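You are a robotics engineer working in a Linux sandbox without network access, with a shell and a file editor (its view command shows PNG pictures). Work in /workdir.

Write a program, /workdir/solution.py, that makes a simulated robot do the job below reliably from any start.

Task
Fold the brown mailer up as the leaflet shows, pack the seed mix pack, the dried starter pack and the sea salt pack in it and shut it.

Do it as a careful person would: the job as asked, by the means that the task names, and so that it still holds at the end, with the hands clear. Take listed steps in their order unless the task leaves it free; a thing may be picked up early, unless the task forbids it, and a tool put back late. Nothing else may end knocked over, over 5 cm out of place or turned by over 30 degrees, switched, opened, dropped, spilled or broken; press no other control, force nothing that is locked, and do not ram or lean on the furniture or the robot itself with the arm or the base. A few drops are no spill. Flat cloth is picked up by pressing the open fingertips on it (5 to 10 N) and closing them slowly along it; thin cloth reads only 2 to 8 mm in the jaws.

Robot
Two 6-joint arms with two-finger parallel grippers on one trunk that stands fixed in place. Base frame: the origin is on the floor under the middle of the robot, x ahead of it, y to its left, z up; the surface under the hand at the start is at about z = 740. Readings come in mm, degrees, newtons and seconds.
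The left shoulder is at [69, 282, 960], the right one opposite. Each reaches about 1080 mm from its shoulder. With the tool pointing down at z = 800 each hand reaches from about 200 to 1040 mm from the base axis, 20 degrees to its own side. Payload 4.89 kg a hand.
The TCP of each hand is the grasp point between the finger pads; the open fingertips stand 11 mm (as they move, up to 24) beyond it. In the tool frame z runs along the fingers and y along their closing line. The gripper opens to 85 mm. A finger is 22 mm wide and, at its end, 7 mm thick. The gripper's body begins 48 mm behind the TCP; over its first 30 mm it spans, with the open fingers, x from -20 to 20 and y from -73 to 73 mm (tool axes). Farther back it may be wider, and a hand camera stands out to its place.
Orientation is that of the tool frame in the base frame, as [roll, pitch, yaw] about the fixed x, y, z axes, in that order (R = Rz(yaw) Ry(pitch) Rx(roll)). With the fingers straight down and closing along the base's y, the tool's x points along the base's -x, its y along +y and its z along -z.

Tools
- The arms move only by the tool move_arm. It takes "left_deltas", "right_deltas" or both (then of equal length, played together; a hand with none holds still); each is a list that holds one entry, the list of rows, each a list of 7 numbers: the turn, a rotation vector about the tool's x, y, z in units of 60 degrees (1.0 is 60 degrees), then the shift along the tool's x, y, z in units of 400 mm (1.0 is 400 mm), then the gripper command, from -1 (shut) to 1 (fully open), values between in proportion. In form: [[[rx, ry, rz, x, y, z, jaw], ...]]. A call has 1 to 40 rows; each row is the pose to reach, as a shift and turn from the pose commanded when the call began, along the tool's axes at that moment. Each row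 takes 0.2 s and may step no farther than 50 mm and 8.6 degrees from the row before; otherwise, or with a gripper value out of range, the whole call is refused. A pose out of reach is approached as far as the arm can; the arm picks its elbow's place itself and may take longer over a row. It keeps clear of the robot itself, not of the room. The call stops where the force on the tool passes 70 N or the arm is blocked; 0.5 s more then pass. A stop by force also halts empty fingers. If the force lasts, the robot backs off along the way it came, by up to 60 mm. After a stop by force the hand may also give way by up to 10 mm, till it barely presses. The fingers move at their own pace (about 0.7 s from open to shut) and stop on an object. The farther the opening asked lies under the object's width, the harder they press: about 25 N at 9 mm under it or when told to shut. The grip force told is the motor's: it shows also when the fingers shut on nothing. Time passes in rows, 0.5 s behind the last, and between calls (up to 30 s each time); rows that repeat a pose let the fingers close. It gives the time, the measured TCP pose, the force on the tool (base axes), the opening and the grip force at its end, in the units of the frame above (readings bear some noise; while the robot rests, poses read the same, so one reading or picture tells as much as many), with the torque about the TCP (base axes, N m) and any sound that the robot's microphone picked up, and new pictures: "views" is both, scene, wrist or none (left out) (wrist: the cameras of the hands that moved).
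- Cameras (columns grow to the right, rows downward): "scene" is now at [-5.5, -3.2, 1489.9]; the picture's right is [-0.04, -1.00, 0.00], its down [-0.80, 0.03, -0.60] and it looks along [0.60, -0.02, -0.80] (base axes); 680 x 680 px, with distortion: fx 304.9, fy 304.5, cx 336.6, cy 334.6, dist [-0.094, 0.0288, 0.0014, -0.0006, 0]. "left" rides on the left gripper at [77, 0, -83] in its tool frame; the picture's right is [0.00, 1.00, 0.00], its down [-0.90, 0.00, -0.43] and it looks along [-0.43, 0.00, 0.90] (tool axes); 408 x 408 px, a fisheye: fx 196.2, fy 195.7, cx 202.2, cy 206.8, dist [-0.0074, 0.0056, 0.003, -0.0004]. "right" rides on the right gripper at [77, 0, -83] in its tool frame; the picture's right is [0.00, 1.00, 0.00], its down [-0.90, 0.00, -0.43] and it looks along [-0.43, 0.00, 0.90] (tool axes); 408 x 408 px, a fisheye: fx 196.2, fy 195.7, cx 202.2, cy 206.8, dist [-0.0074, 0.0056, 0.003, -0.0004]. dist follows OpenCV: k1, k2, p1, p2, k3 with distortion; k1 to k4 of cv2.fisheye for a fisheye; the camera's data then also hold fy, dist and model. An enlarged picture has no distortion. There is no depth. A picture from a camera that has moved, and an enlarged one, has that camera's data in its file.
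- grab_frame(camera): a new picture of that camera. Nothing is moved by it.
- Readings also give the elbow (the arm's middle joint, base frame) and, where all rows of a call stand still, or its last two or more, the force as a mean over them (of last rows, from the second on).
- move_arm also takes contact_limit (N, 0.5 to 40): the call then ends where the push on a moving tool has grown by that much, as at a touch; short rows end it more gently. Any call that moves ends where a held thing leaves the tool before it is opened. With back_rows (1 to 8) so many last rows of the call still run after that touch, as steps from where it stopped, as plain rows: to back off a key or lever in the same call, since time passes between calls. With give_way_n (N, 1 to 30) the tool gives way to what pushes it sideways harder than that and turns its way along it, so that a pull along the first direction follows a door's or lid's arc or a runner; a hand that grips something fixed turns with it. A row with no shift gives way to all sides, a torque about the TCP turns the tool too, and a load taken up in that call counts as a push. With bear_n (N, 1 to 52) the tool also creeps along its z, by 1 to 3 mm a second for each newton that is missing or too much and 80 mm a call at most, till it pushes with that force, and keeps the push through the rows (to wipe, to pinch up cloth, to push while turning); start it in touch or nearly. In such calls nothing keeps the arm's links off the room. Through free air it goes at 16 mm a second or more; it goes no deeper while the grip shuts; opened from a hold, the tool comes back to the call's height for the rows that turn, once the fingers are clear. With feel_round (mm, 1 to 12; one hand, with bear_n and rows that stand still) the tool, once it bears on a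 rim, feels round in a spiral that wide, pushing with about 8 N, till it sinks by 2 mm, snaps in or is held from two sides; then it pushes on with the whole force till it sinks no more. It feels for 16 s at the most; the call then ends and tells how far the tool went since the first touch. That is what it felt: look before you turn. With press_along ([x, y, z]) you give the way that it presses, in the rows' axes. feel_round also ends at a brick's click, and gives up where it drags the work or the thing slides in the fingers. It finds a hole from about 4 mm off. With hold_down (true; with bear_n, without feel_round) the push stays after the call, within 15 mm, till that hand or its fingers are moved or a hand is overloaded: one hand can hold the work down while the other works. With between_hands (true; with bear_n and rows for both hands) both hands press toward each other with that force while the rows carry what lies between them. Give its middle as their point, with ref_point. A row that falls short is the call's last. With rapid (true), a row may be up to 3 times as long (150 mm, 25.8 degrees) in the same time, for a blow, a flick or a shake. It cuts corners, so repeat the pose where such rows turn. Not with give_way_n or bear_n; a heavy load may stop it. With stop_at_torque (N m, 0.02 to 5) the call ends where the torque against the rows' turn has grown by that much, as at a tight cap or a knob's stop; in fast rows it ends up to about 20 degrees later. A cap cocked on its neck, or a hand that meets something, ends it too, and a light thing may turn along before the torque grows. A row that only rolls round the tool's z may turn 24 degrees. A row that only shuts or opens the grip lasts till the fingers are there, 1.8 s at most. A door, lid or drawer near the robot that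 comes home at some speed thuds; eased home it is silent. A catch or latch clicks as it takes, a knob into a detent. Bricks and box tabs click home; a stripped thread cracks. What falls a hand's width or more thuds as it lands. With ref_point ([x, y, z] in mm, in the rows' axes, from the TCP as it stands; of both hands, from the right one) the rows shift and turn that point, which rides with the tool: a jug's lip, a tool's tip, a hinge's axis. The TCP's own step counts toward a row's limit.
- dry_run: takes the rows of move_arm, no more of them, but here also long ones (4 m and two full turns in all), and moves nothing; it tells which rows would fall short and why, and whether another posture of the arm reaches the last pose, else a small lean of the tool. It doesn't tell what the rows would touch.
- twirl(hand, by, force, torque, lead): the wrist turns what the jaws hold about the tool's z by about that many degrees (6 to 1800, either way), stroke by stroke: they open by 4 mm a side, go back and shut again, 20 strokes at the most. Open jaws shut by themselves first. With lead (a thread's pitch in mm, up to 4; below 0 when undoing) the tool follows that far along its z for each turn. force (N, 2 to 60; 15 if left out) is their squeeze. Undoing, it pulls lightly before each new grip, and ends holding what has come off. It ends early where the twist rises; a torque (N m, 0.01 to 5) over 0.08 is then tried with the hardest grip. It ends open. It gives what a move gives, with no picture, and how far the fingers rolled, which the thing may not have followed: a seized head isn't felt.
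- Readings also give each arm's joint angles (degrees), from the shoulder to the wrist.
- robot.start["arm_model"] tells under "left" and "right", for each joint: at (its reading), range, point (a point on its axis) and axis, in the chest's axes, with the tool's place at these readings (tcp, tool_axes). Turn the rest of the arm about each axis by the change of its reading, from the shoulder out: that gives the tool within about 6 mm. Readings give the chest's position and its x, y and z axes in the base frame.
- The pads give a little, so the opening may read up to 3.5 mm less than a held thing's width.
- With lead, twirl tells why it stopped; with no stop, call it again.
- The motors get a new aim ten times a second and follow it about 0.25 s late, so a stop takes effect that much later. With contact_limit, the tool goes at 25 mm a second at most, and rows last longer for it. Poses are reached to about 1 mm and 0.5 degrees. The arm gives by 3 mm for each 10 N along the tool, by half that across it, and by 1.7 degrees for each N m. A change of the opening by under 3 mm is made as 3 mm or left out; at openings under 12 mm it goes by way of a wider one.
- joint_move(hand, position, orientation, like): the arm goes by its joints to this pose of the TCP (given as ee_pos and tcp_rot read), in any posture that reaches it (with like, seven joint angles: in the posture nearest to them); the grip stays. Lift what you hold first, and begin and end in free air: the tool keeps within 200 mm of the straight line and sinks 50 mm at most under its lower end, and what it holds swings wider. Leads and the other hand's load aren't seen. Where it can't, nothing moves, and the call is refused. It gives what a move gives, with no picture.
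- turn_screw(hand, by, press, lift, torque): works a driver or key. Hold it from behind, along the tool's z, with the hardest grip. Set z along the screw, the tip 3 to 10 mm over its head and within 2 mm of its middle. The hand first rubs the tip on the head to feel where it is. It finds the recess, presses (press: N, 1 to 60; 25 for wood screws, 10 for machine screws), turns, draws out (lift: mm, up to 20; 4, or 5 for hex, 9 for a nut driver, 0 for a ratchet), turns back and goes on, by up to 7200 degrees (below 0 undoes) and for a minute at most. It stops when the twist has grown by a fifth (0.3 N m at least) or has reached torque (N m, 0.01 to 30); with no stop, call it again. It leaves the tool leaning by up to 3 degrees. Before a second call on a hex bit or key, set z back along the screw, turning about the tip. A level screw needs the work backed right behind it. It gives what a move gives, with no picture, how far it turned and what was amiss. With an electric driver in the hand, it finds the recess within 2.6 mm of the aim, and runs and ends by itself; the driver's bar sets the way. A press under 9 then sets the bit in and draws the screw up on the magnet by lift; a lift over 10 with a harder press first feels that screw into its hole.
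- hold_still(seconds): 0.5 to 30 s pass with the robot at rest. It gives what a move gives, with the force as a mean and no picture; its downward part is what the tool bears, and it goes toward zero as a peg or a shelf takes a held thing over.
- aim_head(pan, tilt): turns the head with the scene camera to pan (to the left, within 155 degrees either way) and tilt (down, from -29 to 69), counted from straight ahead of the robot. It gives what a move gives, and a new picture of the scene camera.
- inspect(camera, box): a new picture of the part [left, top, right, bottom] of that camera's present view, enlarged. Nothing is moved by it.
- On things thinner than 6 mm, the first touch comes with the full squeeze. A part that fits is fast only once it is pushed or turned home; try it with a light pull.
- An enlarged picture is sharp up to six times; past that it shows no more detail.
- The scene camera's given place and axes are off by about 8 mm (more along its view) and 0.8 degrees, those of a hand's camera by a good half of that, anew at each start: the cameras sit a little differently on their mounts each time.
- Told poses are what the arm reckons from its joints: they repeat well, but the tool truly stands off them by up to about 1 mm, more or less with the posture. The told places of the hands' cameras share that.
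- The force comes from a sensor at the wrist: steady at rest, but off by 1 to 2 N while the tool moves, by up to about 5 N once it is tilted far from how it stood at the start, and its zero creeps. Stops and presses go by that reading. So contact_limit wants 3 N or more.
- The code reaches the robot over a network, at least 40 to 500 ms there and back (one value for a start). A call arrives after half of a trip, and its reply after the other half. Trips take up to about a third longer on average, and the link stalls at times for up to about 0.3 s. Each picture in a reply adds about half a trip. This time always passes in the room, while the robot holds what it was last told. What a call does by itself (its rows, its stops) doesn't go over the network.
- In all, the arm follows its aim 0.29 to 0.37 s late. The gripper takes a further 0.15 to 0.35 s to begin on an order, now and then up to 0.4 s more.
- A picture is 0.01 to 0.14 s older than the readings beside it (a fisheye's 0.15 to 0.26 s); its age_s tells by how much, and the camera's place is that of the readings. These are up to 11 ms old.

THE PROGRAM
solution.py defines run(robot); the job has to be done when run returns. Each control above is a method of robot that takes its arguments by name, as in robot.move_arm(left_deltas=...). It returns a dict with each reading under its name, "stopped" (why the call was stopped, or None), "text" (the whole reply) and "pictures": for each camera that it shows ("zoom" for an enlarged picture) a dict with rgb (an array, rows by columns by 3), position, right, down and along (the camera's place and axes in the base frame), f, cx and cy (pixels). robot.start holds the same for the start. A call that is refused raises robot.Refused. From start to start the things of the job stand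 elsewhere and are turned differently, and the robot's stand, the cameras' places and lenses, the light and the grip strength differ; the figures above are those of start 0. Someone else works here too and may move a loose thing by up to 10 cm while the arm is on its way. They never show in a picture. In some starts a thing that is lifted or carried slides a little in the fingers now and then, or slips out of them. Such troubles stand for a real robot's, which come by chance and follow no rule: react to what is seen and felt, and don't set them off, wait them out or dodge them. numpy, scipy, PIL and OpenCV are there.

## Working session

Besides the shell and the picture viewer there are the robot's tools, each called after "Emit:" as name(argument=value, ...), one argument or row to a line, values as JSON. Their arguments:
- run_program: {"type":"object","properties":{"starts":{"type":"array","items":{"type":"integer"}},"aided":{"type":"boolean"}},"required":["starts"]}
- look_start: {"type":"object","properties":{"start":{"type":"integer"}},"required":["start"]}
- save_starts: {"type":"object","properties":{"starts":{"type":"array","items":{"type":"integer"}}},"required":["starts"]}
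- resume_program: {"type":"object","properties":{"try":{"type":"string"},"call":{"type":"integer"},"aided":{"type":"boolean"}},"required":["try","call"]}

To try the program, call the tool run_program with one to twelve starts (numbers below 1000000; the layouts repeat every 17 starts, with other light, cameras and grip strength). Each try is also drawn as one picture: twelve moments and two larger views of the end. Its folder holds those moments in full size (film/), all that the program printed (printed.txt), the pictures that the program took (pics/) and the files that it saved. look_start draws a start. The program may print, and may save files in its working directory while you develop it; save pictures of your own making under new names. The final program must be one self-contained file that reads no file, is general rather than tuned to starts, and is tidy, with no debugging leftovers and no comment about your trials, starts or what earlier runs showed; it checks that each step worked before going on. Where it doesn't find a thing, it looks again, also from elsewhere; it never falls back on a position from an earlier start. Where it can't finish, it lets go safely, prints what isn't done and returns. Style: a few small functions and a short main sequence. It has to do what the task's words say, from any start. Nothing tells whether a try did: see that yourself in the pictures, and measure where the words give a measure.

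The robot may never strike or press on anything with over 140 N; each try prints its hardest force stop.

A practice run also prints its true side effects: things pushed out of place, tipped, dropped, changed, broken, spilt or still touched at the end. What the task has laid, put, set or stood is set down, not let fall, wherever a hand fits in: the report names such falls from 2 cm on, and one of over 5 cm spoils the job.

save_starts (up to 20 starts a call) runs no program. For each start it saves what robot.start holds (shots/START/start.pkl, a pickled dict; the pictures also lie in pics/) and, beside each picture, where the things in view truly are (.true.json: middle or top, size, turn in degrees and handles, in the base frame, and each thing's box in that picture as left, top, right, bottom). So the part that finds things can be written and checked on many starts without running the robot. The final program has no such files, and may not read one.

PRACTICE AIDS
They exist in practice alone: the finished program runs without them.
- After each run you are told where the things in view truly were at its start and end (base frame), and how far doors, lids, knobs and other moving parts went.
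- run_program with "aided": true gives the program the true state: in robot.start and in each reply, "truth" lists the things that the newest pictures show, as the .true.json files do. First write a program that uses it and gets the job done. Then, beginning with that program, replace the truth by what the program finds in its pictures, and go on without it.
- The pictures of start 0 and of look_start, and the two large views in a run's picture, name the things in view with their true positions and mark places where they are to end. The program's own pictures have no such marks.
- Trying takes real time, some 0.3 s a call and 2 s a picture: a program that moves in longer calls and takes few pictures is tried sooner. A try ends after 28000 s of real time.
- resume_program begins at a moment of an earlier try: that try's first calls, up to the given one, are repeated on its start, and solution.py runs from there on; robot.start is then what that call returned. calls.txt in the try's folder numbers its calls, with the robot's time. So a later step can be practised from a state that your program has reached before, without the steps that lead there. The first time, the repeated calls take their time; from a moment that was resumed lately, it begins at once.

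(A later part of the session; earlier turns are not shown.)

View /workdir/pics/s.png

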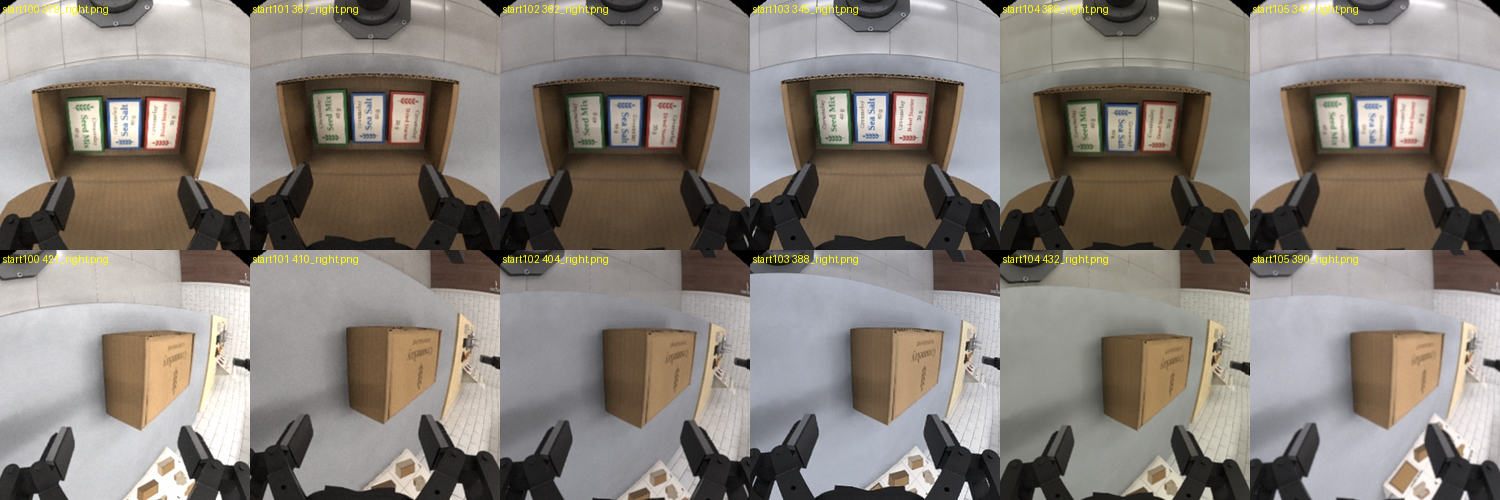

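Emit:
run_program(
  starts=[106,107,108,109,110,111,112,113,114,115,116],
  aided=false,
)

```text
start 106: the program ran to its end; ended at 717 s after 344 calls; force stops 0; side effects: none; picture: runs/069_start106/film.png
truly, at the start (base frame, mm): brown mailer middle [553.0, -107.0, 741.0], turned -90.0 degrees; seed mix pack middle [583.0, 359.0, 748.0], turned 71.0 degrees; brown mailer inside top [557.0, -107.0, 743.0], turned -90.0 degrees; dried starter pack middle [473.0, 236.0, 748.0], turned -62.0 degrees; sea salt pack middle [471.0, -516.0, 748.0], turned -81.0 degrees; brown mailer left inner wall middle [553.0, 114.0, 741.0], turned to 0.0 degrees (shut 90.0, open 0.0); brown mailer left wall top middle [553.0, 75.0, 741.0], turned to 0.0 degrees (shut 90.0, open 0.0); brown mailer left outer wall middle [553.0, 37.0, 741.0], turned to 0.0 degrees (shut 90.0, open 0.0); brown mailer right inner wall middle [553.0, -329.0, 741.0], turned to 0.0 degrees (shut 90.0, open 0.0); brown mailer left back ear middle [651.0, 27.0, 741.0], turned to 0.0 degrees (shut 90.0, open 0.0); brown mailer right wall top middle [553.0, -290.0, 741.0], turned to 0.0 degrees (shut 90.0, open 0.0); brown mailer right back ear middle [651.0, -241.0, 741.0], turned to 0.0 degrees (shut 90.0, open 0.0); brown mailer right outer wall middle [553.0, -251.0, 741.0], turned to 0.0 degrees (shut 90.0, open 0.0); brown mailer left front ear middle [455.0, 26.0, 741.0], turned to -0.0 degrees (shut 90.0, open 0.0); brown mailer left lid wing middle [751.0, 17.0, 741.0], turned to 0.0 degrees (shut 90.0, open 0.0); brown mailer right lid wing middle [751.0, -231.0, 741.0], turned to 0.0 degrees (shut 90.0, open 0.0)
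truly, at the end (base frame, mm): brown mailer middle [590.0, -4.0, 741.0], turned -91.0 degrees; seed mix pack middle [583.0, -65.0, 751.0], turned 0.0 degrees; dried starter pack middle [584.0, 55.0, 751.0], turned 0.0 degrees; sea salt pack middle [585.0, -5.0, 751.0], turned -1.0 degrees; brown mailer left wall top middle [592.0, 102.0, 812.0], turned to 93.1 degrees (shut 90.0, open 0.0); brown mailer right wall top middle [589.0, -109.0, 812.0], turned to 93.0 degrees (shut 90.0, open 0.0); brown mailer left outer wall middle [592.0, 105.0, 777.0], turned to 89.6 degrees (shut 90.0, open 0.0); brown mailer right outer wall middle [589.0, -112.0, 777.0], turned to 89.6 degrees (shut 90.0, open 0.0); brown mailer right lid wing middle [589.0, -101.0, 784.0], turned to 88.7 degrees (shut 90.0, open 0.0); brown mailer left lid wing middle [592.0, 94.0, 784.0], turned to 89.1 degrees (shut 90.0, open 0.0); brown mailer right inner wall middle [589.0, -105.0, 777.0], turned to 86.9 degrees (shut 90.0, open 0.0); brown mailer left inner wall middle [592.0, 98.0, 777.0], turned to 86.3 degrees (shut 90.0, open 0.0); brown mailer left front ear middle [556.0, 102.0, 776.0], turned to 89.6 degrees (shut 90.0, open 0.0); brown mailer right front ear middle [553.0, -108.0, 776.0], turned to 89.6 degrees (shut 90.0, open 0.0); brown mailer lid middle [590.0, -4.0, 811.0], turned to 90.3 degrees (shut 90.0, open 0.0); brown mailer tuck flap middle [529.0, -3.0, 777.0], turned to 89.4 degrees (shut 90.0, open 0.0)
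truly, parts that move: brown mailer left inner wall turns from 90 (shut) to 0 (open) degrees: 0 at the start, 0 to 110.4 on the way, 86.3 at the end; brown mailer left wall top turns from 90 (shut) to 0 (open) degrees: 0 at the start, -0.1 to 98.8 on the way, 93.1 at the end; brown mailer left outer wall turns from 90 (shut) to 0 (open) degrees: 0 at the start, 0 to 90.4 on the way, 89.6 at the end; brown mailer right inner wall turns from 90 (shut) to 0 (open) degrees: 0 at the start, 0 to 122.2 on the way, 86.9 at the end; brown mailer left back ear turns from 90 (shut) to 0 (open) degrees: 0 at the start, 0 to 172 on the way, 89.6 at the end; brown mailer right wall top turns from 90 (shut) to 0 (open) degrees: 0 at the start, 0 to 94.2 on the way, 93 at the end; brown mailer right back ear turns from 90 (shut) to 0 (open) degrees: 0 at the start, 0 to 172 on the way, 89.6 at the end; brown mailer right outer wall turns from 90 (shut) to 0 (open) degrees: 0 at the start, 0 to 92.2 on the way, 89.6 at the end
The mailer is folded, packed and shut.

start 107: the program ran to its end; ended at 680 s after 325 calls; force stops 0; side effects: none; picture: runs/069_start107/film.png
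truly, at the start (base frame, mm): brown mailer middle [641.0, -34.0, 741.0], turned -97.0 degrees; seed mix pack middle [752.0, 348.0, 748.0], turned -16.0 degrees; brown mailer inside top [645.0, -34.0, 743.0], turned -97.0 degrees; dried starter pack middle [574.0, 412.0, 748.0], turned -122.0 degrees; sea salt pack middle [839.0, -345.0, 748.0], turned -24.0 degrees; brown mailer left inner wall middle [668.0, 186.0, 741.0], turned to 0.0 degrees (shut 90.0, open 0.0); brown mailer right outer wall middle [623.0, -177.0, 741.0], turned to 0.0 degrees (shut 90.0, open 0.0); brown mailer right front ear middle [527.0, -154.0, 741.0], turned to -0.0 degrees (shut 90.0, open 0.0); brown mailer left wall top middle [664.0, 148.0, 741.0], turned to 0.0 degrees (shut 90.0, open 0.0); brown mailer right wall top middle [618.0, -215.0, 741.0], turned to 0.0 degrees (shut 90.0, open 0.0); brown mailer right inner wall middle [613.0, -253.0, 741.0], turned to 0.0 degrees (shut 90.0, open 0.0); brown mailer left front ear middle [560.0, 111.0, 741.0], turned to -0.0 degrees (shut 90.0, open 0.0); brown mailer left outer wall middle [659.0, 109.0, 741.0], turned to 0.0 degrees (shut 90.0, open 0.0); brown mailer right back ear middle [722.0, -179.0, 741.0], turned to 0.0 degrees (shut 90.0, open 0.0); brown mailer front wall middle [542.0, -22.0, 741.0], turned to 0.0 degrees (shut 90.0, open 0.0); brown mailer back wall middle [740.0, -46.0, 741.0], turned to -0.0 degrees (shut 90.0, open 0.0)
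truly, at the end (base frame, mm): brown mailer middle [619.0, -1.0, 741.0], turned -92.0 degrees; seed mix pack middle [619.0, -61.0, 751.0], turned -2.0 degrees; brown mailer inside top [623.0, -1.0, 743.0], turned -92.0 degrees; dried starter pack middle [623.0, 59.0, 751.0], turned 178.0 degrees; sea salt pack middle [623.0, -2.0, 751.0], turned -2.0 degrees; brown mailer right wall top middle [616.0, -106.0, 812.0], turned to 92.9 degrees (shut 90.0, open 0.0); brown mailer left wall top middle [622.0, 104.0, 812.0], turned to 93.1 degrees (shut 90.0, open 0.0); brown mailer right outer wall middle [616.0, -110.0, 777.0], turned to 89.6 degrees (shut 90.0, open 0.0); brown mailer left outer wall middle [622.0, 107.0, 777.0], turned to 89.6 degrees (shut 90.0, open 0.0); brown mailer right lid wing middle [617.0, -99.0, 783.0], turned to 88.7 degrees (shut 90.0, open 0.0); brown mailer left lid wing middle [622.0, 96.0, 783.0], turned to 89.2 degrees (shut 90.0, open 0.0); brown mailer right inner wall middle [616.0, -103.0, 777.0], turned to 87.0 degrees (shut 90.0, open 0.0); brown mailer left inner wall middle [622.0, 100.0, 777.0], turned to 86.3 degrees (shut 90.0, open 0.0); brown mailer lid middle [619.0, -1.0, 810.0], turned to 91.1 degrees (shut 90.0, open 0.0); brown mailer back wall middle [682.0, -3.0, 777.0], turned to 91.1 degrees (shut 90.0, open 0.0); brown mailer tuck flap middle [557.0, 1.0, 776.0], turned to 88.6 degrees (shut 90.0, open 0.0)
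truly, parts that move: brown mailer left inner wall turns from 90 (shut) to 0 (open) degrees: 0 at the start, 0 to 110.9 on the way, 86.3 at the end; brown mailer right outer wall turns from 90 (shut) to 0 (open) degrees: 0 at the start, 0 to 90.4 on the way, 89.6 at the end; brown mailer right front ear turns from 90 (shut) to 0 (open) degrees: -0 at the start, -9.9 to 166.5 on the way, 89.6 at the end; brown mailer left wall top turns from 90 (shut) to 0 (open) degrees: 0 at the start, 0 to 94.3 on the way, 93.1 at the end; brown mailer right wall top turns from 90 (shut) to 0 (open) degrees: 0 at the start, -0.4 to 94.1 on the way, 92.9 at the end; brown mailer right inner wall turns from 90 (shut) to 0 (open) degrees: 0 at the start, 0 to 121.3 on the way, 87 at the end; brown mailer left front ear turns from 90 (shut) to 0 (open) degrees: -0 at the start, -9.9 to 167.4 on the way, 89.6 at the end; brown mailer left outer wall turns from 90 (shut) to 0 (open) degrees: 0 at the start, 0 to 90.4 on the way, 89.6 at the end
The mailer is folded, packed and shut.

start 108: the program ran to its end; ended at 822 s after 367 calls; force stops 0; side effects: none; picture: runs/069_start108/film.png
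truly, at the start (base frame, mm): brown mailer middle [645.0, 41.0, 741.0], turned 157.0 degrees; seed mix pack middle [666.0, 415.0, 748.0], turned 140.0 degrees; brown mailer inside top [643.0, 37.0, 743.0], turned 157.0 degrees; dried starter pack middle [595.0, 278.0, 748.0], turned 92.0 degrees; sea salt pack middle [540.0, -364.0, 748.0], turned 77.0 degrees; brown mailer right front ear middle [561.0, 184.0, 741.0], turned to -0.0 degrees (shut 90.0, open 0.0); brown mailer lid middle [566.0, -140.0, 741.0], turned to -0.0 degrees (shut 90.0, open 0.0); brown mailer tuck flap middle [529.0, -227.0, 741.0], turned to -0.0 degrees (shut 90.0, open 0.0); brown mailer right wall top middle [477.0, 114.0, 741.0], turned to -0.0 degrees (shut 90.0, open 0.0); brown mailer right inner wall middle [442.0, 129.0, 741.0], turned to -0.0 degrees (shut 90.0, open 0.0); brown mailer right outer wall middle [512.0, 98.0, 741.0], turned to -0.0 degrees (shut 90.0, open 0.0); brown mailer left lid wing middle [680.0, -190.0, 741.0], turned to 0.0 degrees (shut 90.0, open 0.0); brown mailer front wall middle [684.0, 132.0, 741.0], turned to 0.0 degrees (shut 90.0, open 0.0); brown mailer back wall middle [605.0, -50.0, 741.0], turned to -0.0 degrees (shut 90.0, open 0.0); brown mailer right lid wing middle [453.0, -92.0, 741.0], turned to 0.0 degrees (shut 90.0, open 0.0); brown mailer left back ear middle [729.0, -102.0, 741.0], turned to 0.0 degrees (shut 90.0, open 0.0)
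truly, at the end (base frame, mm): brown mailer middle [590.0, 2.0, 741.0], turned -91.0 degrees; seed mix pack middle [590.0, -58.0, 751.0], turned 179.0 degrees; brown mailer inside top [594.0, 2.0, 743.0], turned -91.0 degrees; dried starter pack middle [590.0, 62.0, 751.0], turned 179.0 degrees; sea salt pack middle [589.0, 2.0, 751.0], turned -1.0 degrees; brown mailer right wall top middle [589.0, -104.0, 812.0], turned to 93.0 degrees (shut 90.0, open 0.0); brown mailer left wall top middle [592.0, 107.0, 812.0], turned to 92.9 degrees (shut 90.0, open 0.0); brown mailer right outer wall middle [589.0, -107.0, 777.0], turned to 89.6 degrees (shut 90.0, open 0.0); brown mailer left outer wall middle [592.0, 110.0, 777.0], turned to 89.6 degrees (shut 90.0, open 0.0); brown mailer right lid wing middle [589.0, -96.0, 784.0], turned to 88.7 degrees (shut 90.0, open 0.0); brown mailer left lid wing middle [592.0, 99.0, 784.0], turned to 89.1 degrees (shut 90.0, open 0.0); brown mailer right inner wall middle [589.0, -100.0, 777.0], turned to 86.8 degrees (shut 90.0, open 0.0); brown mailer left inner wall middle [592.0, 103.0, 777.0], turned to 86.5 degrees (shut 90.0, open 0.0); brown mailer left front ear middle [557.0, 107.0, 776.0], turned to 89.6 degrees (shut 90.0, open 0.0); brown mailer right front ear middle [553.0, -103.0, 776.0], turned to 89.6 degrees (shut 90.0, open 0.0); brown mailer lid middle [591.0, 2.0, 811.0], turned to 90.4 degrees (shut 90.0, open 0.0)
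truly, parts that move: brown mailer right front ear turns from 90 (shut) to 0 (open) degrees: -0 at the start, -8.7 to 167.1 on the way, 89.6 at the end; brown mailer lid turns from 90 (shut) to 0 (open) degrees: -0 at the start, -2.1 to 90.4 on the way, 90.4 at the end; brown mailer tuck flap turns from 90 (shut) to 0 (open) degrees: -0 at the start, -0 to 111.9 on the way, 89.3 at the end; brown mailer right wall top turns from 90 (shut) to 0 (open) degrees: -0 at the start, -0.3 to 94.2 on the way, 93 at the end; brown mailer right inner wall turns from 90 (shut) to 0 (open) degrees: -0 at the start, -0 to 123 on the way, 86.8 at the end; brown mailer right outer wall turns from 90 (shut) to 0 (open) degrees: -0 at the start, -0 to 91.8 on the way, 89.6 at the end; brown mailer left lid wing turns from 90 (shut) to 0 (open) degrees: 0 at the start, -0.4 to 91.9 on the way, 89.1 at the end; brown mailer front wall turns from 90 (shut) to 0 (open) degrees: 0 at the start, 0 to 139.9 on the way, 89.2 at the end
The mailer is folded, packed and shut.

start 109: the program ran to its end; ended at 765 s after 355 calls; force stops 0; side effects: none; picture: runs/069_start109/film.png
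truly, at the start (base frame, mm): brown mailer middle [698.0, 97.0, 741.0], turned -142.0 degrees; seed mix pack middle [837.0, 366.0, 748.0], turned 177.0 degrees; brown mailer inside top [700.0, 94.0, 743.0], turned -142.0 degrees; dried starter pack middle [601.0, 438.0, 748.0], turned -39.0 degrees; sea salt pack middle [503.0, -225.0, 748.0], turned 112.0 degrees; brown mailer right inner wall middle [523.0, -38.0, 741.0], turned to 0.0 degrees (shut 90.0, open 0.0); brown mailer right wall top middle [553.0, -15.0, 741.0], turned to 0.0 degrees (shut 90.0, open 0.0); brown mailer right outer wall middle [584.0, 9.0, 741.0], turned to 0.0 degrees (shut 90.0, open 0.0); brown mailer right back ear middle [652.0, -62.0, 741.0], turned to 0.0 degrees (shut 90.0, open 0.0); brown mailer right front ear middle [532.0, 93.0, 741.0], turned to -0.0 degrees (shut 90.0, open 0.0); brown mailer front wall middle [637.0, 176.0, 741.0], turned to 0.0 degrees (shut 90.0, open 0.0); brown mailer right lid wing middle [721.0, -135.0, 741.0], turned to 0.0 degrees (shut 90.0, open 0.0); brown mailer left front ear middle [744.0, 257.0, 741.0], turned to -0.0 degrees (shut 90.0, open 0.0); brown mailer back wall middle [759.0, 18.0, 741.0], turned to -0.0 degrees (shut 90.0, open 0.0); brown mailer lid middle [819.0, -59.0, 741.0], turned to -0.0 degrees (shut 90.0, open 0.0)
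truly, at the end (base frame, mm): brown mailer middle [590.0, 3.0, 741.0], turned -92.0 degrees; seed mix pack middle [591.0, -57.0, 751.0], turned 179.0 degrees; brown mailer inside top [594.0, 3.0, 743.0], turned -92.0 degrees; dried starter pack middle [594.0, 62.0, 751.0], turned -1.0 degrees; sea salt pack middle [592.0, 2.0, 751.0], turned 179.0 degrees; brown mailer left wall top middle [593.0, 108.0, 812.0], turned to 93.0 degrees (shut 90.0, open 0.0); brown mailer right wall top middle [586.0, -102.0, 812.0], turned to 93.0 degrees (shut 90.0, open 0.0); brown mailer left outer wall middle [593.0, 111.0, 777.0], turned to 89.6 degrees (shut 90.0, open 0.0); brown mailer right outer wall middle [586.0, -106.0, 777.0], turned to 89.6 degrees (shut 90.0, open 0.0); brown mailer right lid wing middle [587.0, -95.0, 785.0], turned to 88.7 degrees (shut 90.0, open 0.0); brown mailer left lid wing middle [592.0, 100.0, 785.0], turned to 89.0 degrees (shut 90.0, open 0.0); brown mailer right inner wall middle [587.0, -99.0, 777.0], turned to 86.9 degrees (shut 90.0, open 0.0); brown mailer left inner wall middle [592.0, 104.0, 777.0], turned to 86.6 degrees (shut 90.0, open 0.0); brown mailer left front ear middle [557.0, 109.0, 776.0], turned to 89.6 degrees (shut 90.0, open 0.0); brown mailer right front ear middle [551.0, -101.0, 776.0], turned to 89.6 degrees (shut 90.0, open 0.0); brown mailer lid middle [590.0, 3.0, 812.0], turned to 89.7 degrees (shut 90.0, open 0.0)
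truly, parts that move: brown mailer right inner wall turns from 90 (shut) to 0 (open) degrees: 0 at the start, 0 to 124.9 on the way, 86.9 at the end; brown mailer right wall top turns from 90 (shut) to 0 (open) degrees: 0 at the start, -0.1 to 94.1 on the way, 93 at the end; brown mailer right outer wall turns from 90 (shut) to 0 (open) degrees: 0 at the start, 0 to 92.7 on the way, 89.6 at the end; brown mailer right back ear turns from 90 (shut) to 0 (open) degrees: 0 at the start, 0 to 172 on the way, 89.6 at the end; brown mailer right front ear turns from 90 (shut) to 0 (open) degrees: -0 at the start, -9.7 to 168.6 on the way, 89.6 at the end; brown mailer front wall turns from 90 (shut) to 0 (open) degrees: 0 at the start, 0 to 140.3 on the way, 89.2 at the end; brown mailer right lid wing turns from 90 (shut) to 0 (open) degrees: 0 at the start, -0.5 to 90 on the way, 88.7 at the end; brown mailer left front ear turns from 90 (shut) to 0 (open) degrees: -0 at the start, -9.7 to 166.5 on the way, 89.6 at the end
The mailer is folded, packed and shut.

start 110: the program ran to its end; ended at 877 s after 380 calls; force stops 0; side effects: none; picture: runs/069_start110/film.png
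truly, at the start (base frame, mm): brown mailer middle [590.0, 9.0, 741.0], turned -124.0 degrees; seed mix pack middle [686.0, 362.0, 748.0], turned 148.0 degrees; brown mailer inside top [593.0, 7.0, 743.0], turned -124.0 degrees; dried starter pack middle [494.0, 306.0, 748.0], turned -44.0 degrees; sea salt pack middle [586.0, -290.0, 748.0], turned 27.0 degrees; brown mailer right lid wing middle [686.0, -203.0, 741.0], turned to 0.0 degrees (shut 90.0, open 0.0); brown mailer right back ear middle [598.0, -157.0, 741.0], turned to 0.0 degrees (shut 90.0, open 0.0); brown mailer lid middle [754.0, -100.0, 741.0], turned to -0.0 degrees (shut 90.0, open 0.0); brown mailer back wall middle [673.0, -46.0, 741.0], turned to -0.0 degrees (shut 90.0, open 0.0); brown mailer right outer wall middle [510.0, -111.0, 741.0], turned to 0.0 degrees (shut 90.0, open 0.0); brown mailer right wall top middle [489.0, -143.0, 741.0], turned to 0.0 degrees (shut 90.0, open 0.0); brown mailer tuck flap middle [833.0, -152.0, 741.0], turned to -0.0 degrees (shut 90.0, open 0.0); brown mailer right inner wall middle [468.0, -175.0, 741.0], turned to 0.0 degrees (shut 90.0, open 0.0); brown mailer left inner wall middle [712.0, 193.0, 741.0], turned to 0.0 degrees (shut 90.0, open 0.0); brown mailer left wall top middle [691.0, 162.0, 741.0], turned to 0.0 degrees (shut 90.0, open 0.0); brown mailer left front ear middle [582.0, 175.0, 741.0], turned to -0.0 degrees (shut 90.0, open 0.0)
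truly, at the end (base frame, mm): brown mailer middle [591.0, 3.0, 741.0], turned -89.0 degrees; seed mix pack middle [596.0, -57.0, 751.0], turned -178.0 degrees; dried starter pack middle [591.0, 62.0, 751.0], turned 1.0 degrees; sea salt pack middle [590.0, 2.0, 751.0], turned 3.0 degrees; brown mailer right wall top middle [592.0, -102.0, 812.0], turned to 93.1 degrees (shut 90.0, open 0.0); brown mailer left wall top middle [589.0, 108.0, 812.0], turned to 93.1 degrees (shut 90.0, open 0.0); brown mailer right outer wall middle [592.0, -105.0, 777.0], turned to 89.6 degrees (shut 90.0, open 0.0); brown mailer right lid wing middle [592.0, -94.0, 785.0], turned to 88.8 degrees (shut 90.0, open 0.0); brown mailer left outer wall middle [589.0, 112.0, 777.0], turned to 89.6 degrees (shut 90.0, open 0.0); brown mailer left lid wing middle [590.0, 101.0, 785.0], turned to 89.1 degrees (shut 90.0, open 0.0); brown mailer right inner wall middle [592.0, -98.0, 777.0], turned to 86.7 degrees (shut 90.0, open 0.0); brown mailer right front ear middle [556.0, -102.0, 776.0], turned to 89.6 degrees (shut 90.0, open 0.0); brown mailer left inner wall middle [589.0, 105.0, 777.0], turned to 86.3 degrees (shut 90.0, open 0.0); brown mailer left front ear middle [554.0, 108.0, 776.0], turned to 89.6 degrees (shut 90.0, open 0.0); brown mailer lid middle [591.0, 3.0, 812.0], turned to 89.8 degrees (shut 90.0, open 0.0); brown mailer tuck flap middle [529.0, 2.0, 778.0], turned to 89.9 degrees (shut 90.0, open 0.0)
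truly, parts that move: brown mailer right lid wing turns from 90 (shut) to 0 (open) degrees: 0 at the start, 0 to 89.9 on the way, 88.8 at the end; brown mailer right back ear turns from 90 (shut) to 0 (open) degrees: 0 at the start, 0 to 172 on the way, 89.6 at the end; brown mailer lid turns from 90 (shut) to 0 (open) degrees: -0 at the start, -1.6 to 89.8 on the way, 89.8 at the end; brown mailer back wall turns from 90 (shut) to 0 (open) degrees: -0 at the start, -0 to 91.1 on the way, 91.1 at the end; brown mailer right outer wall turns from 90 (shut) to 0 (open) degrees: 0 at the start, 0 to 92.5 on the way, 89.6 at the end; brown mailer right wall top turns from 90 (shut) to 0 (open) degrees: 0 at the start, -0.1 to 94.2 on the way, 93.1 at the end; brown mailer tuck flap turns from 90 (shut) to 0 (open) degrees: -0 at the start, -0 to 112 on the way, 89.9 at the end; brown mailer right inner wall turns from 90 (shut) to 0 (open) degrees: 0 at the start, 0 to 122.2 on the way, 86.7 at the end
The mailer is folded, packed and shut.

start 111: the program ran to its end; ended at 819 s after 379 calls; force stops 0; side effects: none; picture: runs/069_start111/film.png
truly, at the start (base frame, mm): brown mailer middle [609.0, 0.0, 741.0], turned -113.0 degrees; seed mix pack middle [714.0, 338.0, 748.0], turned -177.0 degrees; brown mailer inside top [612.0, -1.0, 743.0], turned -113.0 degrees; dried starter pack middle [519.0, 232.0, 748.0], turned 26.0 degrees; sea salt pack middle [565.0, -388.0, 748.0], turned -137.0 degrees; brown mailer left inner wall middle [694.0, 204.0, 741.0], turned to 0.0 degrees (shut 90.0, open 0.0); brown mailer left wall top middle [679.0, 169.0, 741.0], turned to 0.0 degrees (shut 90.0, open 0.0); brown mailer left front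 ear middle [570.0, 161.0, 741.0], turned to -0.0 degrees (shut 90.0, open 0.0); brown mailer left outer wall middle [664.0, 133.0, 741.0], turned to 0.0 degrees (shut 90.0, open 0.0); brown mailer right inner wall middle [524.0, -204.0, 741.0], turned to 0.0 degrees (shut 90.0, open 0.0); brown mailer right wall top middle [538.0, -169.0, 741.0], turned to 0.0 degrees (shut 90.0, open 0.0); brown mailer right outer wall middle [553.0, -133.0, 741.0], turned to 0.0 degrees (shut 90.0, open 0.0); brown mailer right front ear middle [467.0, -86.0, 741.0], turned to -0.0 degrees (shut 90.0, open 0.0); brown mailer right back ear middle [648.0, -161.0, 741.0], turned to 0.0 degrees (shut 90.0, open 0.0); brown mailer left back ear middle [751.0, 86.0, 741.0], turned to 0.0 degrees (shut 90.0, open 0.0); brown mailer right lid wing middle [744.0, -190.0, 741.0], turned to 0.0 degrees (shut 90.0, open 0.0)
truly, at the end (base frame, mm): brown mailer middle [590.0, 1.0, 741.0], turned -91.0 degrees; seed mix pack middle [589.0, -60.0, 751.0], turned 179.0 degrees; dried starter pack middle [592.0, 60.0, 751.0], turned -1.0 degrees; sea salt pack middle [588.0, 0.0, 751.0], turned 179.0 degrees; brown mailer left wall top middle [592.0, 106.0, 812.0], turned to 93.1 degrees (shut 90.0, open 0.0); brown mailer right wall top middle [588.0, -104.0, 812.0], turned to 93.0 degrees (shut 90.0, open 0.0); brown mailer left outer wall middle [592.0, 109.0, 777.0], turned to 89.6 degrees (shut 90.0, open 0.0); brown mailer right outer wall middle [588.0, -108.0, 777.0], turned to 89.6 degrees (shut 90.0, open 0.0); brown mailer left lid wing middle [593.0, 98.0, 783.0], turned to 88.9 degrees (shut 90.0, open 0.0); brown mailer right lid wing middle [589.0, -97.0, 783.0], turned to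 88.7 degrees (shut 90.0, open 0.0); brown mailer left inner wall middle [592.0, 102.0, 777.0], turned to 86.5 degrees (shut 90.0, open 0.0); brown mailer right inner wall middle [588.0, -101.0, 777.0], turned to 86.9 degrees (shut 90.0, open 0.0); brown mailer lid middle [590.0, 1.0, 810.0], turned to 91.0 degrees (shut 90.0, open 0.0); brown mailer tuck flap middle [529.0, 2.0, 776.0], turned to 88.6 degrees (shut 90.0, open 0.0); brown mailer back wall middle [654.0, 0.0, 777.0], turned to 91.1 degrees (shut 90.0, open 0.0); brown mailer front wall middle [526.0, 2.0, 777.0], turned to 89.2 degrees (shut 90.0, open 0.0)
truly, parts that move: brown mailer left inner wall turns from 90 (shut) to 0 (open) degrees: 0 at the start, 0 to 121.1 on the way, 86.5 at the end; brown mailer left wall top turns from 90 (shut) to 0 (open) degrees: 0 at the start, -0.1 to 94.4 on the way, 93.1 at the end; brown mailer left front ear turns from 90 (shut) to 0 (open) degrees: -0 at the start, -9.7 to 167.2 on the way, 89.6 at the end; brown mailer left outer wall turns from 90 (shut) to 0 (open) degrees: 0 at the start, 0 to 90.4 on the way, 89.6 at the end; brown mailer right inner wall turns from 90 (shut) to 0 (open) degrees: 0 at the start, 0 to 121.6 on the way, 86.9 at the end; brown mailer right wall top turns from 90 (shut) to 0 (open) degrees: 0 at the start, -0.5 to 94.2 on the way, 93 at the end; brown mailer right outer wall turns from 90 (shut) to 0 (open) degrees: 0 at the start, 0 to 92.7 on the way, 89.6 at the end; brown mailer right front ear turns from 90 (shut) to 0 (open) degrees: -0 at the start, -9.7 to 170 on the way, 89.6 at the end
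The mailer is folded, packed and shut.

start 112: the program ran to its end; ended at 791 s after 360 calls; force stops 0; side effects: none; picture: runs/069_start112/film.png
truly, at the start (base frame, mm): brown mailer middle [500.0, 18.0, 741.0], turned -79.0 degrees; seed mix pack middle [742.0, 251.0, 748.0], turned 168.0 degrees; brown mailer inside top [504.0, 19.0, 743.0], turned -79.0 degrees; dried starter pack middle [539.0, 394.0, 748.0], turned 41.0 degrees; sea salt pack middle [695.0, -290.0, 748.0], turned 89.0 degrees; brown mailer right wall top middle [534.0, -161.0, 741.0], turned to 0.0 degrees (shut 90.0, open 0.0); brown mailer right outer wall middle [527.0, -123.0, 741.0], turned to 0.0 degrees (shut 90.0, open 0.0); brown mailer right inner wall middle [541.0, -199.0, 741.0], turned to 0.0 degrees (shut 90.0, open 0.0); brown mailer right back ear middle [621.0, -95.0, 741.0], turned to 0.0 degrees (shut 90.0, open 0.0); brown mailer left lid wing middle [671.0, 177.0, 741.0], turned to 0.0 degrees (shut 90.0, open 0.0); brown mailer right front ear middle [428.0, -131.0, 741.0], turned to -0.0 degrees (shut 90.0, open 0.0); brown mailer left back ear middle [571.0, 168.0, 741.0], turned to 0.0 degrees (shut 90.0, open 0.0); brown mailer left inner wall middle [458.0, 236.0, 741.0], turned to 0.0 degrees (shut 90.0, open 0.0); brown mailer back wall middle [598.0, 37.0, 741.0], turned to -0.0 degrees (shut 90.0, open 0.0); brown mailer right lid wing middle [718.0, -66.0, 741.0], turned to 0.0 degrees (shut 90.0, open 0.0); brown mailer left wall top middle [465.0, 198.0, 741.0], turned to 0.0 degrees (shut 90.0, open 0.0)
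truly, at the end (base frame, mm): brown mailer middle [590.0, 3.0, 741.0], turned -88.0 degrees; seed mix pack middle [587.0, -58.0, 751.0], turned -178.0 degrees; dried starter pack middle [586.0, 61.0, 751.0], turned 2.0 degrees; sea salt pack middle [588.0, 3.0, 751.0], turned 2.0 degrees; brown mailer left wall top middle [587.0, 108.0, 812.0], turned to 93.0 degrees (shut 90.0, open 0.0); brown mailer right wall top middle [593.0, -102.0, 812.0], turned to 92.7 degrees (shut 90.0, open 0.0); brown mailer left outer wall middle [587.0, 111.0, 777.0], turned to 89.6 degrees (shut 90.0, open 0.0); brown mailer right outer wall middle [593.0, -106.0, 777.0], turned to 89.7 degrees (shut 90.0, open 0.0); brown mailer right lid wing middle [594.0, -95.0, 783.0], turned to 88.2 degrees (shut 90.0, open 0.0); brown mailer left lid wing middle [588.0, 100.0, 783.0], turned to 89.2 degrees (shut 90.0, open 0.0); brown mailer right inner wall middle [593.0, -99.0, 777.0], turned to 87.6 degrees (shut 90.0, open 0.0); brown mailer left inner wall middle [587.0, 104.0, 777.0], turned to 86.4 degrees (shut 90.0, open 0.0); brown mailer left front ear middle [551.0, 107.0, 776.0], turned to 89.6 degrees (shut 90.0, open 0.0); brown mailer right front ear middle [558.0, -103.0, 776.0], turned to 89.6 degrees (shut 90.0, open 0.0); brown mailer lid middle [590.0, 3.0, 810.0], turned to 91.0 degrees (shut 90.0, open 0.0); brown mailer back wall middle [654.0, 5.0, 777.0], turned to 91.1 degrees (shut 90.0, open 0.0)
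truly, parts that move: brown mailer right wall top turns from 90 (shut) to 0 (open) degrees: 0 at the start, -0.4 to 94 on the way, 92.7 at the end; brown mailer right outer wall turns from 90 (shut) to 0 (open) degrees: 0 at the start, 0 to 91.4 on the way, 89.7 at the end; brown mailer right inner wall turns from 90 (shut) to 0 (open) degrees: 0 at the start, 0 to 124.5 on the way, 87.6 at the end; brown mailer right back ear turns from 90 (shut) to 0 (open) degrees: 0 at the start, 0 to 172 on the way, 89.6 at the end; brown mailer left lid wing turns from 90 (shut) to 0 (open) degrees: 0 at the start, -0.6 to 91 on the way, 89.2 at the end; brown mailer right front ear turns from 90 (shut) to 0 (open) degrees: -0 at the start, -10.8 to 166.1 on the way, 89.6 at the end; brown mailer left back ear turns from 90 (shut) to 0 (open) degrees: 0 at the start, 0 to 172 on the way, 89.6 at the end; brown mailer left inner wall turns from 90 (shut) to 0 (open) degrees: 0 at the start, 0 to 108.5 on the way, 86.4 at the end
The mailer is folded, packed and shut.

start 113: the program ran to its end; ended at 730 s after 365 calls; force stops 0; side effects: none; picture: runs/069_start113/film.png
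truly, at the start (base frame, mm): brown mailer middle [747.0, 101.0, 741.0], turned -55.0 degrees; seed mix pack middle [886.0, 513.0, 748.0], turned 43.0 degrees; brown mailer inside top [751.0, 103.0, 743.0], turned -55.0 degrees; dried starter pack middle [663.0, 396.0, 748.0], turned -60.0 degrees; sea salt pack middle [678.0, -273.0, 748.0], turned -10.0 degrees; brown mailer left inner wall middle [621.0, 282.0, 741.0], turned to 0.0 degrees (shut 90.0, open 0.0); brown mailer left wall top middle [643.0, 251.0, 741.0], turned to 0.0 degrees (shut 90.0, open 0.0); brown mailer right front ear middle [744.0, -65.0, 741.0], turned to -0.0 degrees (shut 90.0, open 0.0); brown mailer left outer wall middle [665.0, 219.0, 741.0], turned to 0.0 degrees (shut 90.0, open 0.0); brown mailer left back ear middle [751.0, 267.0, 741.0], turned to 0.0 degrees (shut 90.0, open 0.0); brown mailer front wall middle [666.0, 44.0, 741.0], turned to 0.0 degrees (shut 90.0, open 0.0); brown mailer left lid wing middle [839.0, 316.0, 741.0], turned to 0.0 degrees (shut 90.0, open 0.0); brown mailer left front ear middle [590.0, 154.0, 741.0], turned to -0.0 degrees (shut 90.0, open 0.0)
truly, at the end (base frame, mm): brown mailer middle [670.0, -1.0, 741.0], turned -90.0 degrees; seed mix pack middle [674.0, -61.0, 751.0], turned 1.0 degrees; brown mailer inside top [674.0, -1.0, 743.0], turned -90.0 degrees; dried starter pack middle [673.0, 59.0, 751.0], turned 0.0 degrees; sea salt pack middle [673.0, -1.0, 751.0], turned 1.0 degrees; brown mailer left wall top middle [669.0, 104.0, 812.0], turned to 93.3 degrees (shut 90.0, open 0.0); brown mailer right wall top middle [671.0, -106.0, 812.0], turned to 93.2 degrees (shut 90.0, open 0.0); brown mailer left outer wall middle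 [669.0, 108.0, 777.0], turned to 89.6 degrees (shut 90.0, open 0.0); brown mailer right outer wall middle [671.0, -109.0, 777.0], turned to 89.6 degrees (shut 90.0, open 0.0); brown mailer left lid wing middle [669.0, 96.0, 784.0], turned to 89.1 degrees (shut 90.0, open 0.0); brown mailer right lid wing middle [671.0, -99.0, 784.0], turned to 88.8 degrees (shut 90.0, open 0.0); brown mailer left inner wall middle [669.0, 100.0, 777.0], turned to 86.1 degrees (shut 90.0, open 0.0); brown mailer right inner wall middle [671.0, -103.0, 777.0], turned to 86.5 degrees (shut 90.0, open 0.0); brown mailer lid middle [670.0, -1.0, 811.0], turned to 90.3 degrees (shut 90.0, open 0.0); brown mailer tuck flap middle [608.0, -1.0, 777.0], turned to 89.4 degrees (shut 90.0, open 0.0); brown mailer back wall middle [733.0, 0.0, 777.0], turned to 91.1 degrees (shut 90.0, open 0.0)
truly, parts that move: brown mailer left inner wall turns from 90 (shut) to 0 (open) degrees: 0 at the start, 0 to 108.6 on the way, 86.1 at the end; brown mailer left wall top turns from 90 (shut) to 0 (open) degrees: 0 at the start, -0.1 to 98.7 on the way, 93.3 at the end; brown mailer right front ear turns from 90 (shut) to 0 (open) degrees: -0 at the start, -11.3 to 169.3 on the way, 89.6 at the end; brown mailer left outer wall turns from 90 (shut) to 0 (open) degrees: 0 at the start, 0 to 90.4 on the way, 89.6 at the end; brown mailer left back ear turns from 90 (shut) to 0 (open) degrees: 0 at the start, 0 to 171.8 on the way, 89.6 at the end; brown mailer front wall turns from 90 (shut) to 0 (open) degrees: 0 at the start, 0 to 141.1 on the way, 89.2 at the end; brown mailer left lid wing turns from 90 (shut) to 0 (open) degrees: 0 at the start, 0 to 91.5 on the way, 89.1 at the end; brown mailer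 left front ear turns from 90 (shut) to 0 (open) degrees: -0 at the start, -11.3 to 168.6 on the way, 89.6 at the end
The mailer is folded, packed and shut.

start 114: the program ran to its end; ended at 688 s after 354 calls; force stops 0; side effects: none; picture: runs/069_start114/film.png
truly, at the start (base frame, mm): brown mailer middle [484.0, -55.0, 741.0], turned -88.0 degrees; seed mix pack middle [812.0, 157.0, 748.0], turned 155.0 degrees; brown mailer inside top [488.0, -55.0, 743.0], turned -88.0 degrees; dried starter pack middle [470.0, 280.0, 748.0], turned 48.0 degrees; sea salt pack middle [562.0, -411.0, 748.0], turned 30.0 degrees; brown mailer left inner wall middle [477.0, 166.0, 741.0], turned to 0.0 degrees (shut 90.0, open 0.0); brown mailer left wall top middle [479.0, 128.0, 741.0], turned to 0.0 degrees (shut 90.0, open 0.0); brown mailer left outer wall middle [480.0, 89.0, 741.0], turned to 0.0 degrees (shut 90.0, open 0.0); brown mailer left back ear middle [578.0, 82.0, 741.0], turned to 0.0 degrees (shut 90.0, open 0.0); brown mailer right inner wall middle [491.0, -276.0, 741.0], turned to 0.0 degrees (shut 90.0, open 0.0); brown mailer right wall top middle [490.0, -238.0, 741.0], turned to 0.0 degrees (shut 90.0, open 0.0); brown mailer right back ear middle [587.0, -186.0, 741.0], turned to 0.0 degrees (shut 90.0, open 0.0); brown mailer right outer wall middle [489.0, -199.0, 741.0], turned to 0.0 degrees (shut 90.0, open 0.0); brown mailer left front ear middle [382.0, 75.0, 741.0], turned to 0.0 degrees (shut 90.0, open 0.0); brown mailer left lid wing middle [678.0, 75.0, 741.0], turned to 0.0 degrees (shut 90.0, open 0.0); brown mailer right lid wing middle [686.0, -173.0, 741.0], turned to 0.0 degrees (shut 90.0, open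 0.0)
truly, at the end (base frame, mm): brown mailer middle [591.0, -9.0, 741.0], turned -90.0 degrees; seed mix pack middle [591.0, -70.0, 751.0], turned 179.0 degrees; dried starter pack middle [592.0, 51.0, 751.0], turned -1.0 degrees; sea salt pack middle [592.0, -10.0, 751.0], turned 0.0 degrees; brown mailer left wall top middle [592.0, 96.0, 812.0], turned to 93.9 degrees (shut 90.0, open 0.0); brown mailer right wall top middle [590.0, -114.0, 812.0], turned to 92.9 degrees (shut 90.0, open 0.0); brown mailer left outer wall middle [592.0, 99.0, 777.0], turned to 89.6 degrees (shut 90.0, open 0.0); brown mailer right outer wall middle [590.0, -118.0, 777.0], turned to 89.6 degrees (shut 90.0, open 0.0); brown mailer left lid wing middle [592.0, 88.0, 783.0], turned to 89.2 degrees (shut 90.0, open 0.0); brown mailer right lid wing middle [591.0, -107.0, 783.0], turned to 89.0 degrees (shut 90.0, open 0.0); brown mailer left inner wall middle [592.0, 92.0, 777.0], turned to 85.5 degrees (shut 90.0, open 0.0); brown mailer right inner wall middle [590.0, -111.0, 777.0], turned to 86.7 degrees (shut 90.0, open 0.0); brown mailer left front ear middle [556.0, 96.0, 776.0], turned to 89.6 degrees (shut 90.0, open 0.0); brown mailer right front ear middle [554.0, -114.0, 776.0], turned to 89.6 degrees (shut 90.0, open 0.0); brown mailer lid middle [591.0, -9.0, 810.0], turned to 91.0 degrees (shut 90.0, open 0.0); brown mailer tuck flap middle [529.0, -9.0, 776.0], turned to 88.6 degrees (shut 90.0, open 0.0)
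truly, parts that move: brown mailer left inner wall turns from 90 (shut) to 0 (open) degrees: 0 at the start, 0 to 98.9 on the way, 85.5 at the end; brown mailer left wall top turns from 90 (shut) to 0 (open) degrees: 0 at the start, 0 to 94.3 on the way, 93.9 at the end; brown mailer left outer wall turns from 90 (shut) to 0 (open) degrees: 0 at the start, 0 to 90.4 on the way, 89.6 at the end; brown mailer left back ear turns from 90 (shut) to 0 (open) degrees: 0 at the start, 0 to 172 on the way, 89.6 at the end; brown mailer right inner wall turns from 90 (shut) to 0 (open) degrees: 0 at the start, 0 to 123.4 on the way, 86.7 at the end; brown mailer right wall top turns from 90 (shut) to 0 (open) degrees: 0 at the start, -0.6 to 94.1 on the way, 92.9 at the end; brown mailer right back ear turns from 90 (shut) to 0 (open) degrees: 0 at the start, 0 to 172 on the way, 89.6 at the end; brown mailer right outer wall turns from 90 (shut) to 0 (open) degrees: 0 at the start, 0 to 90.6 on the way, 89.6 at the end
The mailer is folded, packed and shut.

start 115: the program ran to its end; ended at 715 s after 356 calls; force stops 0; side effects: none; picture: runs/069_start115/film.png
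truly, at the start (base frame, mm): brown mailer middle [584.0, 129.0, 741.0], turned -57.0 degrees; seed mix pack middle [751.0, 452.0, 748.0], turned 104.0 degrees; brown mailer inside top [587.0, 131.0, 743.0], turned -57.0 degrees; dried starter pack middle [488.0, 523.0, 748.0], turned -74.0 degrees; sea salt pack middle [506.0, -212.0, 748.0], turned 151.0 degrees; brown mailer right front ear middle [576.0, -37.0, 741.0], turned to -0.0 degrees (shut 90.0, open 0.0); brown mailer front wall middle [501.0, 74.0, 741.0], turned to 0.0 degrees (shut 90.0, open 0.0); brown mailer right outer wall middle [664.0, 9.0, 741.0], turned to 0.0 degrees (shut 90.0, open 0.0); brown mailer left lid wing middle [681.0, 341.0, 741.0], turned to 0.0 degrees (shut 90.0, open 0.0); brown mailer right wall top middle [685.0, -23.0, 741.0], turned to 0.0 degrees (shut 90.0, open 0.0); brown mailer right inner wall middle [706.0, -55.0, 741.0], turned to 0.0 degrees (shut 90.0, open 0.0); brown mailer left back ear middle [592.0, 295.0, 741.0], turned to 0.0 degrees (shut 90.0, open 0.0); brown mailer right back ear middle [740.0, 72.0, 741.0], turned to 0.0 degrees (shut 90.0, open 0.0); brown mailer back wall middle [667.0, 184.0, 741.0], turned to -0.0 degrees (shut 90.0, open 0.0); brown mailer left front ear middle [428.0, 187.0, 741.0], turned to -0.0 degrees (shut 90.0, open 0.0); brown mailer left inner wall middle [462.0, 314.0, 741.0], turned to 0.0 degrees (shut 90.0, open 0.0)
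truly, at the end (base frame, mm): brown mailer middle [591.0, -1.0, 741.0], turned -89.0 degrees; seed mix pack middle [587.0, -61.0, 751.0], turned -178.0 degrees; dried starter pack middle [585.0, 58.0, 751.0], turned 1.0 degrees; sea salt pack middle [589.0, -2.0, 751.0], turned -179.0 degrees; brown mailer left wall top middle [589.0, 104.0, 812.0], turned to 93.0 degrees (shut 90.0, open 0.0); brown mailer right wall top middle [593.0, -106.0, 812.0], turned to 92.9 degrees (shut 90.0, open 0.0); brown mailer left outer wall middle [589.0, 108.0, 777.0], turned to 89.6 degrees (shut 90.0, open 0.0); brown mailer right outer wall middle [593.0, -109.0, 777.0], turned to 89.6 degrees (shut 90.0, open 0.0); brown mailer left lid wing middle [590.0, 96.0, 784.0], turned to 89.2 degrees (shut 90.0, open 0.0); brown mailer right lid wing middle [594.0, -99.0, 784.0], turned to 88.7 degrees (shut 90.0, open 0.0); brown mailer left inner wall middle [589.0, 100.0, 777.0], turned to 86.4 degrees (shut 90.0, open 0.0); brown mailer left front ear middle [553.0, 103.0, 776.0], turned to 89.6 degrees (shut 90.0, open 0.0); brown mailer right inner wall middle [593.0, -103.0, 777.0], turned to 87.0 degrees (shut 90.0, open 0.0); brown mailer right front ear middle [558.0, -107.0, 776.0], turned to 89.6 degrees (shut 90.0, open 0.0); brown mailer lid middle [591.0, -1.0, 810.0], turned to 91.0 degrees (shut 90.0, open 0.0); brown mailer tuck flap middle [530.0, -2.0, 776.0], turned to 88.7 degrees (shut 90.0, open 0.0)
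truly, parts that move: brown mailer right front ear turns from 90 (shut) to 0 (open) degrees: -0 at the start, -9.9 to 166.5 on the way, 89.6 at the end; brown mailer front wall turns from 90 (shut) to 0 (open) degrees: 0 at the start, 0 to 140.4 on the way, 89.3 at the end; brown mailer right outer wall turns from 90 (shut) to 0 (open) degrees: 0 at the start, 0 to 91.6 on the way, 89.6 at the end; brown mailer left lid wing turns from 90 (shut) to 0 (open) degrees: 0 at the start, -0.6 to 91.3 on the way, 89.2 at the end; brown mailer right wall top turns from 90 (shut) to 0 (open) degrees: 0 at the start, -0.1 to 94.1 on the way, 92.9 at the end; brown mailer right inner wall turns from 90 (shut) to 0 (open) degrees: 0 at the start, 0 to 123.3 on the way, 87 at the end; brown mailer left back ear turns from 90 (shut) to 0 (open) degrees: 0 at the start, 0 to 172 on the way, 89.6 at the end; brown mailer right back ear turns from 90 (shut) to 0 (open) degrees: 0 at the start, 0 to 172 on the way, 89.6 at the end
The mailer is folded, packed and shut.

start 116: the program ran to its end; ended at 705 s after 353 calls; force stops 0; side effects: none; picture: runs/069_start116/film.png
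truly, at the start (base frame, mm): brown mailer middle [516.0, -87.0, 741.0], turned -88.0 degrees; seed mix pack middle [681.0, 133.0, 748.0], turned 5.0 degrees; brown mailer inside top [520.0, -87.0, 743.0], turned -88.0 degrees; dried starter pack middle [550.0, 318.0, 748.0], turned 65.0 degrees; sea salt pack middle [556.0, -479.0, 748.0], turned -44.0 degrees; brown mailer left inner wall middle [506.0, 134.0, 741.0], turned to 0.0 degrees (shut 90.0, open 0.0); brown mailer left wall top middle [508.0, 96.0, 741.0], turned to 0.0 degrees (shut 90.0, open 0.0); brown mailer left back ear middle [608.0, 51.0, 741.0], turned to 0.0 degrees (shut 90.0, open 0.0); brown mailer right back ear middle [620.0, -216.0, 741.0], turned to 0.0 degrees (shut 90.0, open 0.0); brown mailer left outer wall middle [509.0, 57.0, 741.0], turned to 0.0 degrees (shut 90.0, open 0.0); brown mailer right inner wall middle [525.0, -308.0, 741.0], turned to 0.0 degrees (shut 90.0, open 0.0); brown mailer right lid wing middle [719.0, -202.0, 741.0], turned to 0.0 degrees (shut 90.0, open 0.0); brown mailer right wall top middle [524.0, -270.0, 741.0], turned to 0.0 degrees (shut 90.0, open 0.0); brown mailer left lid wing middle [708.0, 45.0, 741.0], turned to 0.0 degrees (shut 90.0, open 0.0); brown mailer right outer wall middle [522.0, -231.0, 741.0], turned to 0.0 degrees (shut 90.0, open 0.0); brown mailer left front ear middle [412.0, 42.0, 741.0], turned to -0.0 degrees (shut 90.0, open 0.0)
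truly, at the end (base frame, mm): brown mailer middle [590.0, -6.0, 741.0], turned -92.0 degrees; seed mix pack middle [586.0, -65.0, 751.0], turned -2.0 degrees; dried starter pack middle [591.0, 53.0, 751.0], turned -2.0 degrees; sea salt pack middle [592.0, -6.0, 751.0], turned -3.0 degrees; brown mailer left wall top middle [593.0, 99.0, 812.0], turned to 93.0 degrees (shut 90.0, open 0.0); brown mailer right wall top middle [587.0, -111.0, 812.0], turned to 92.8 degrees (shut 90.0, open 0.0); brown mailer left outer wall middle [593.0, 102.0, 777.0], turned to 89.6 degrees (shut 90.0, open 0.0); brown mailer right outer wall middle [587.0, -115.0, 777.0], turned to 89.6 degrees (shut 90.0, open 0.0); brown mailer left lid wing middle [594.0, 91.0, 783.0], turned to 89.2 degrees (shut 90.0, open 0.0); brown mailer right lid wing middle [588.0, -104.0, 783.0], turned to 88.6 degrees (shut 90.0, open 0.0); brown mailer left inner wall middle [593.0, 95.0, 777.0], turned to 86.4 degrees (shut 90.0, open 0.0); brown mailer right inner wall middle [588.0, -108.0, 777.0], turned to 87.1 degrees (shut 90.0, open 0.0); brown mailer left front ear middle [558.0, 100.0, 776.0], turned to 89.6 degrees (shut 90.0, open 0.0); brown mailer right front ear middle [552.0, -110.0, 776.0], turned to 89.6 degrees (shut 90.0, open 0.0); brown mailer lid middle [591.0, -6.0, 810.0], turned to 91.1 degrees (shut 90.0, open 0.0); brown mailer tuck flap middle [529.0, -4.0, 776.0], turned to 88.6 degrees (shut 90.0, open 0.0)
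truly, parts that move: brown mailer left inner wall turns from 90 (shut) to 0 (open) degrees: 0 at the start, 0 to 109.1 on the way, 86.4 at the end; brown mailer left wall top turns from 90 (shut) to 0 (open) degrees: 0 at the start, -0.1 to 94.2 on the way, 93 at the end; brown mailer left back ear turns from 90 (shut) to 0 (open) degrees: 0 at the start, 0 to 172 on the way, 89.6 at the end; brown mailer right back ear turns from 90 (shut) to 0 (open) degrees: 0 at the start, 0 to 172 on the way, 89.6 at the end; brown mailer left outer wall turns from 90 (shut) to 0 (open) degrees: 0 at the start, 0 to 90.4 on the way, 89.6 at the end; brown mailer right inner wall turns from 90 (shut) to 0 (open) degrees: 0 at the start, 0 to 121.1 on the way, 87.1 at the end; brown mailer right lid wing turns from 90 (shut) to 0 (open) degrees: 0 at the start, -0.2 to 91 on the way, 88.6 at the end; brown mailer right wall top turns from 90 (shut) to 0 (open) degrees: 0 at the start, -0.3 to 94.1 on the way, 92.8 at the end
The mailer is folded, packed and shut.
```

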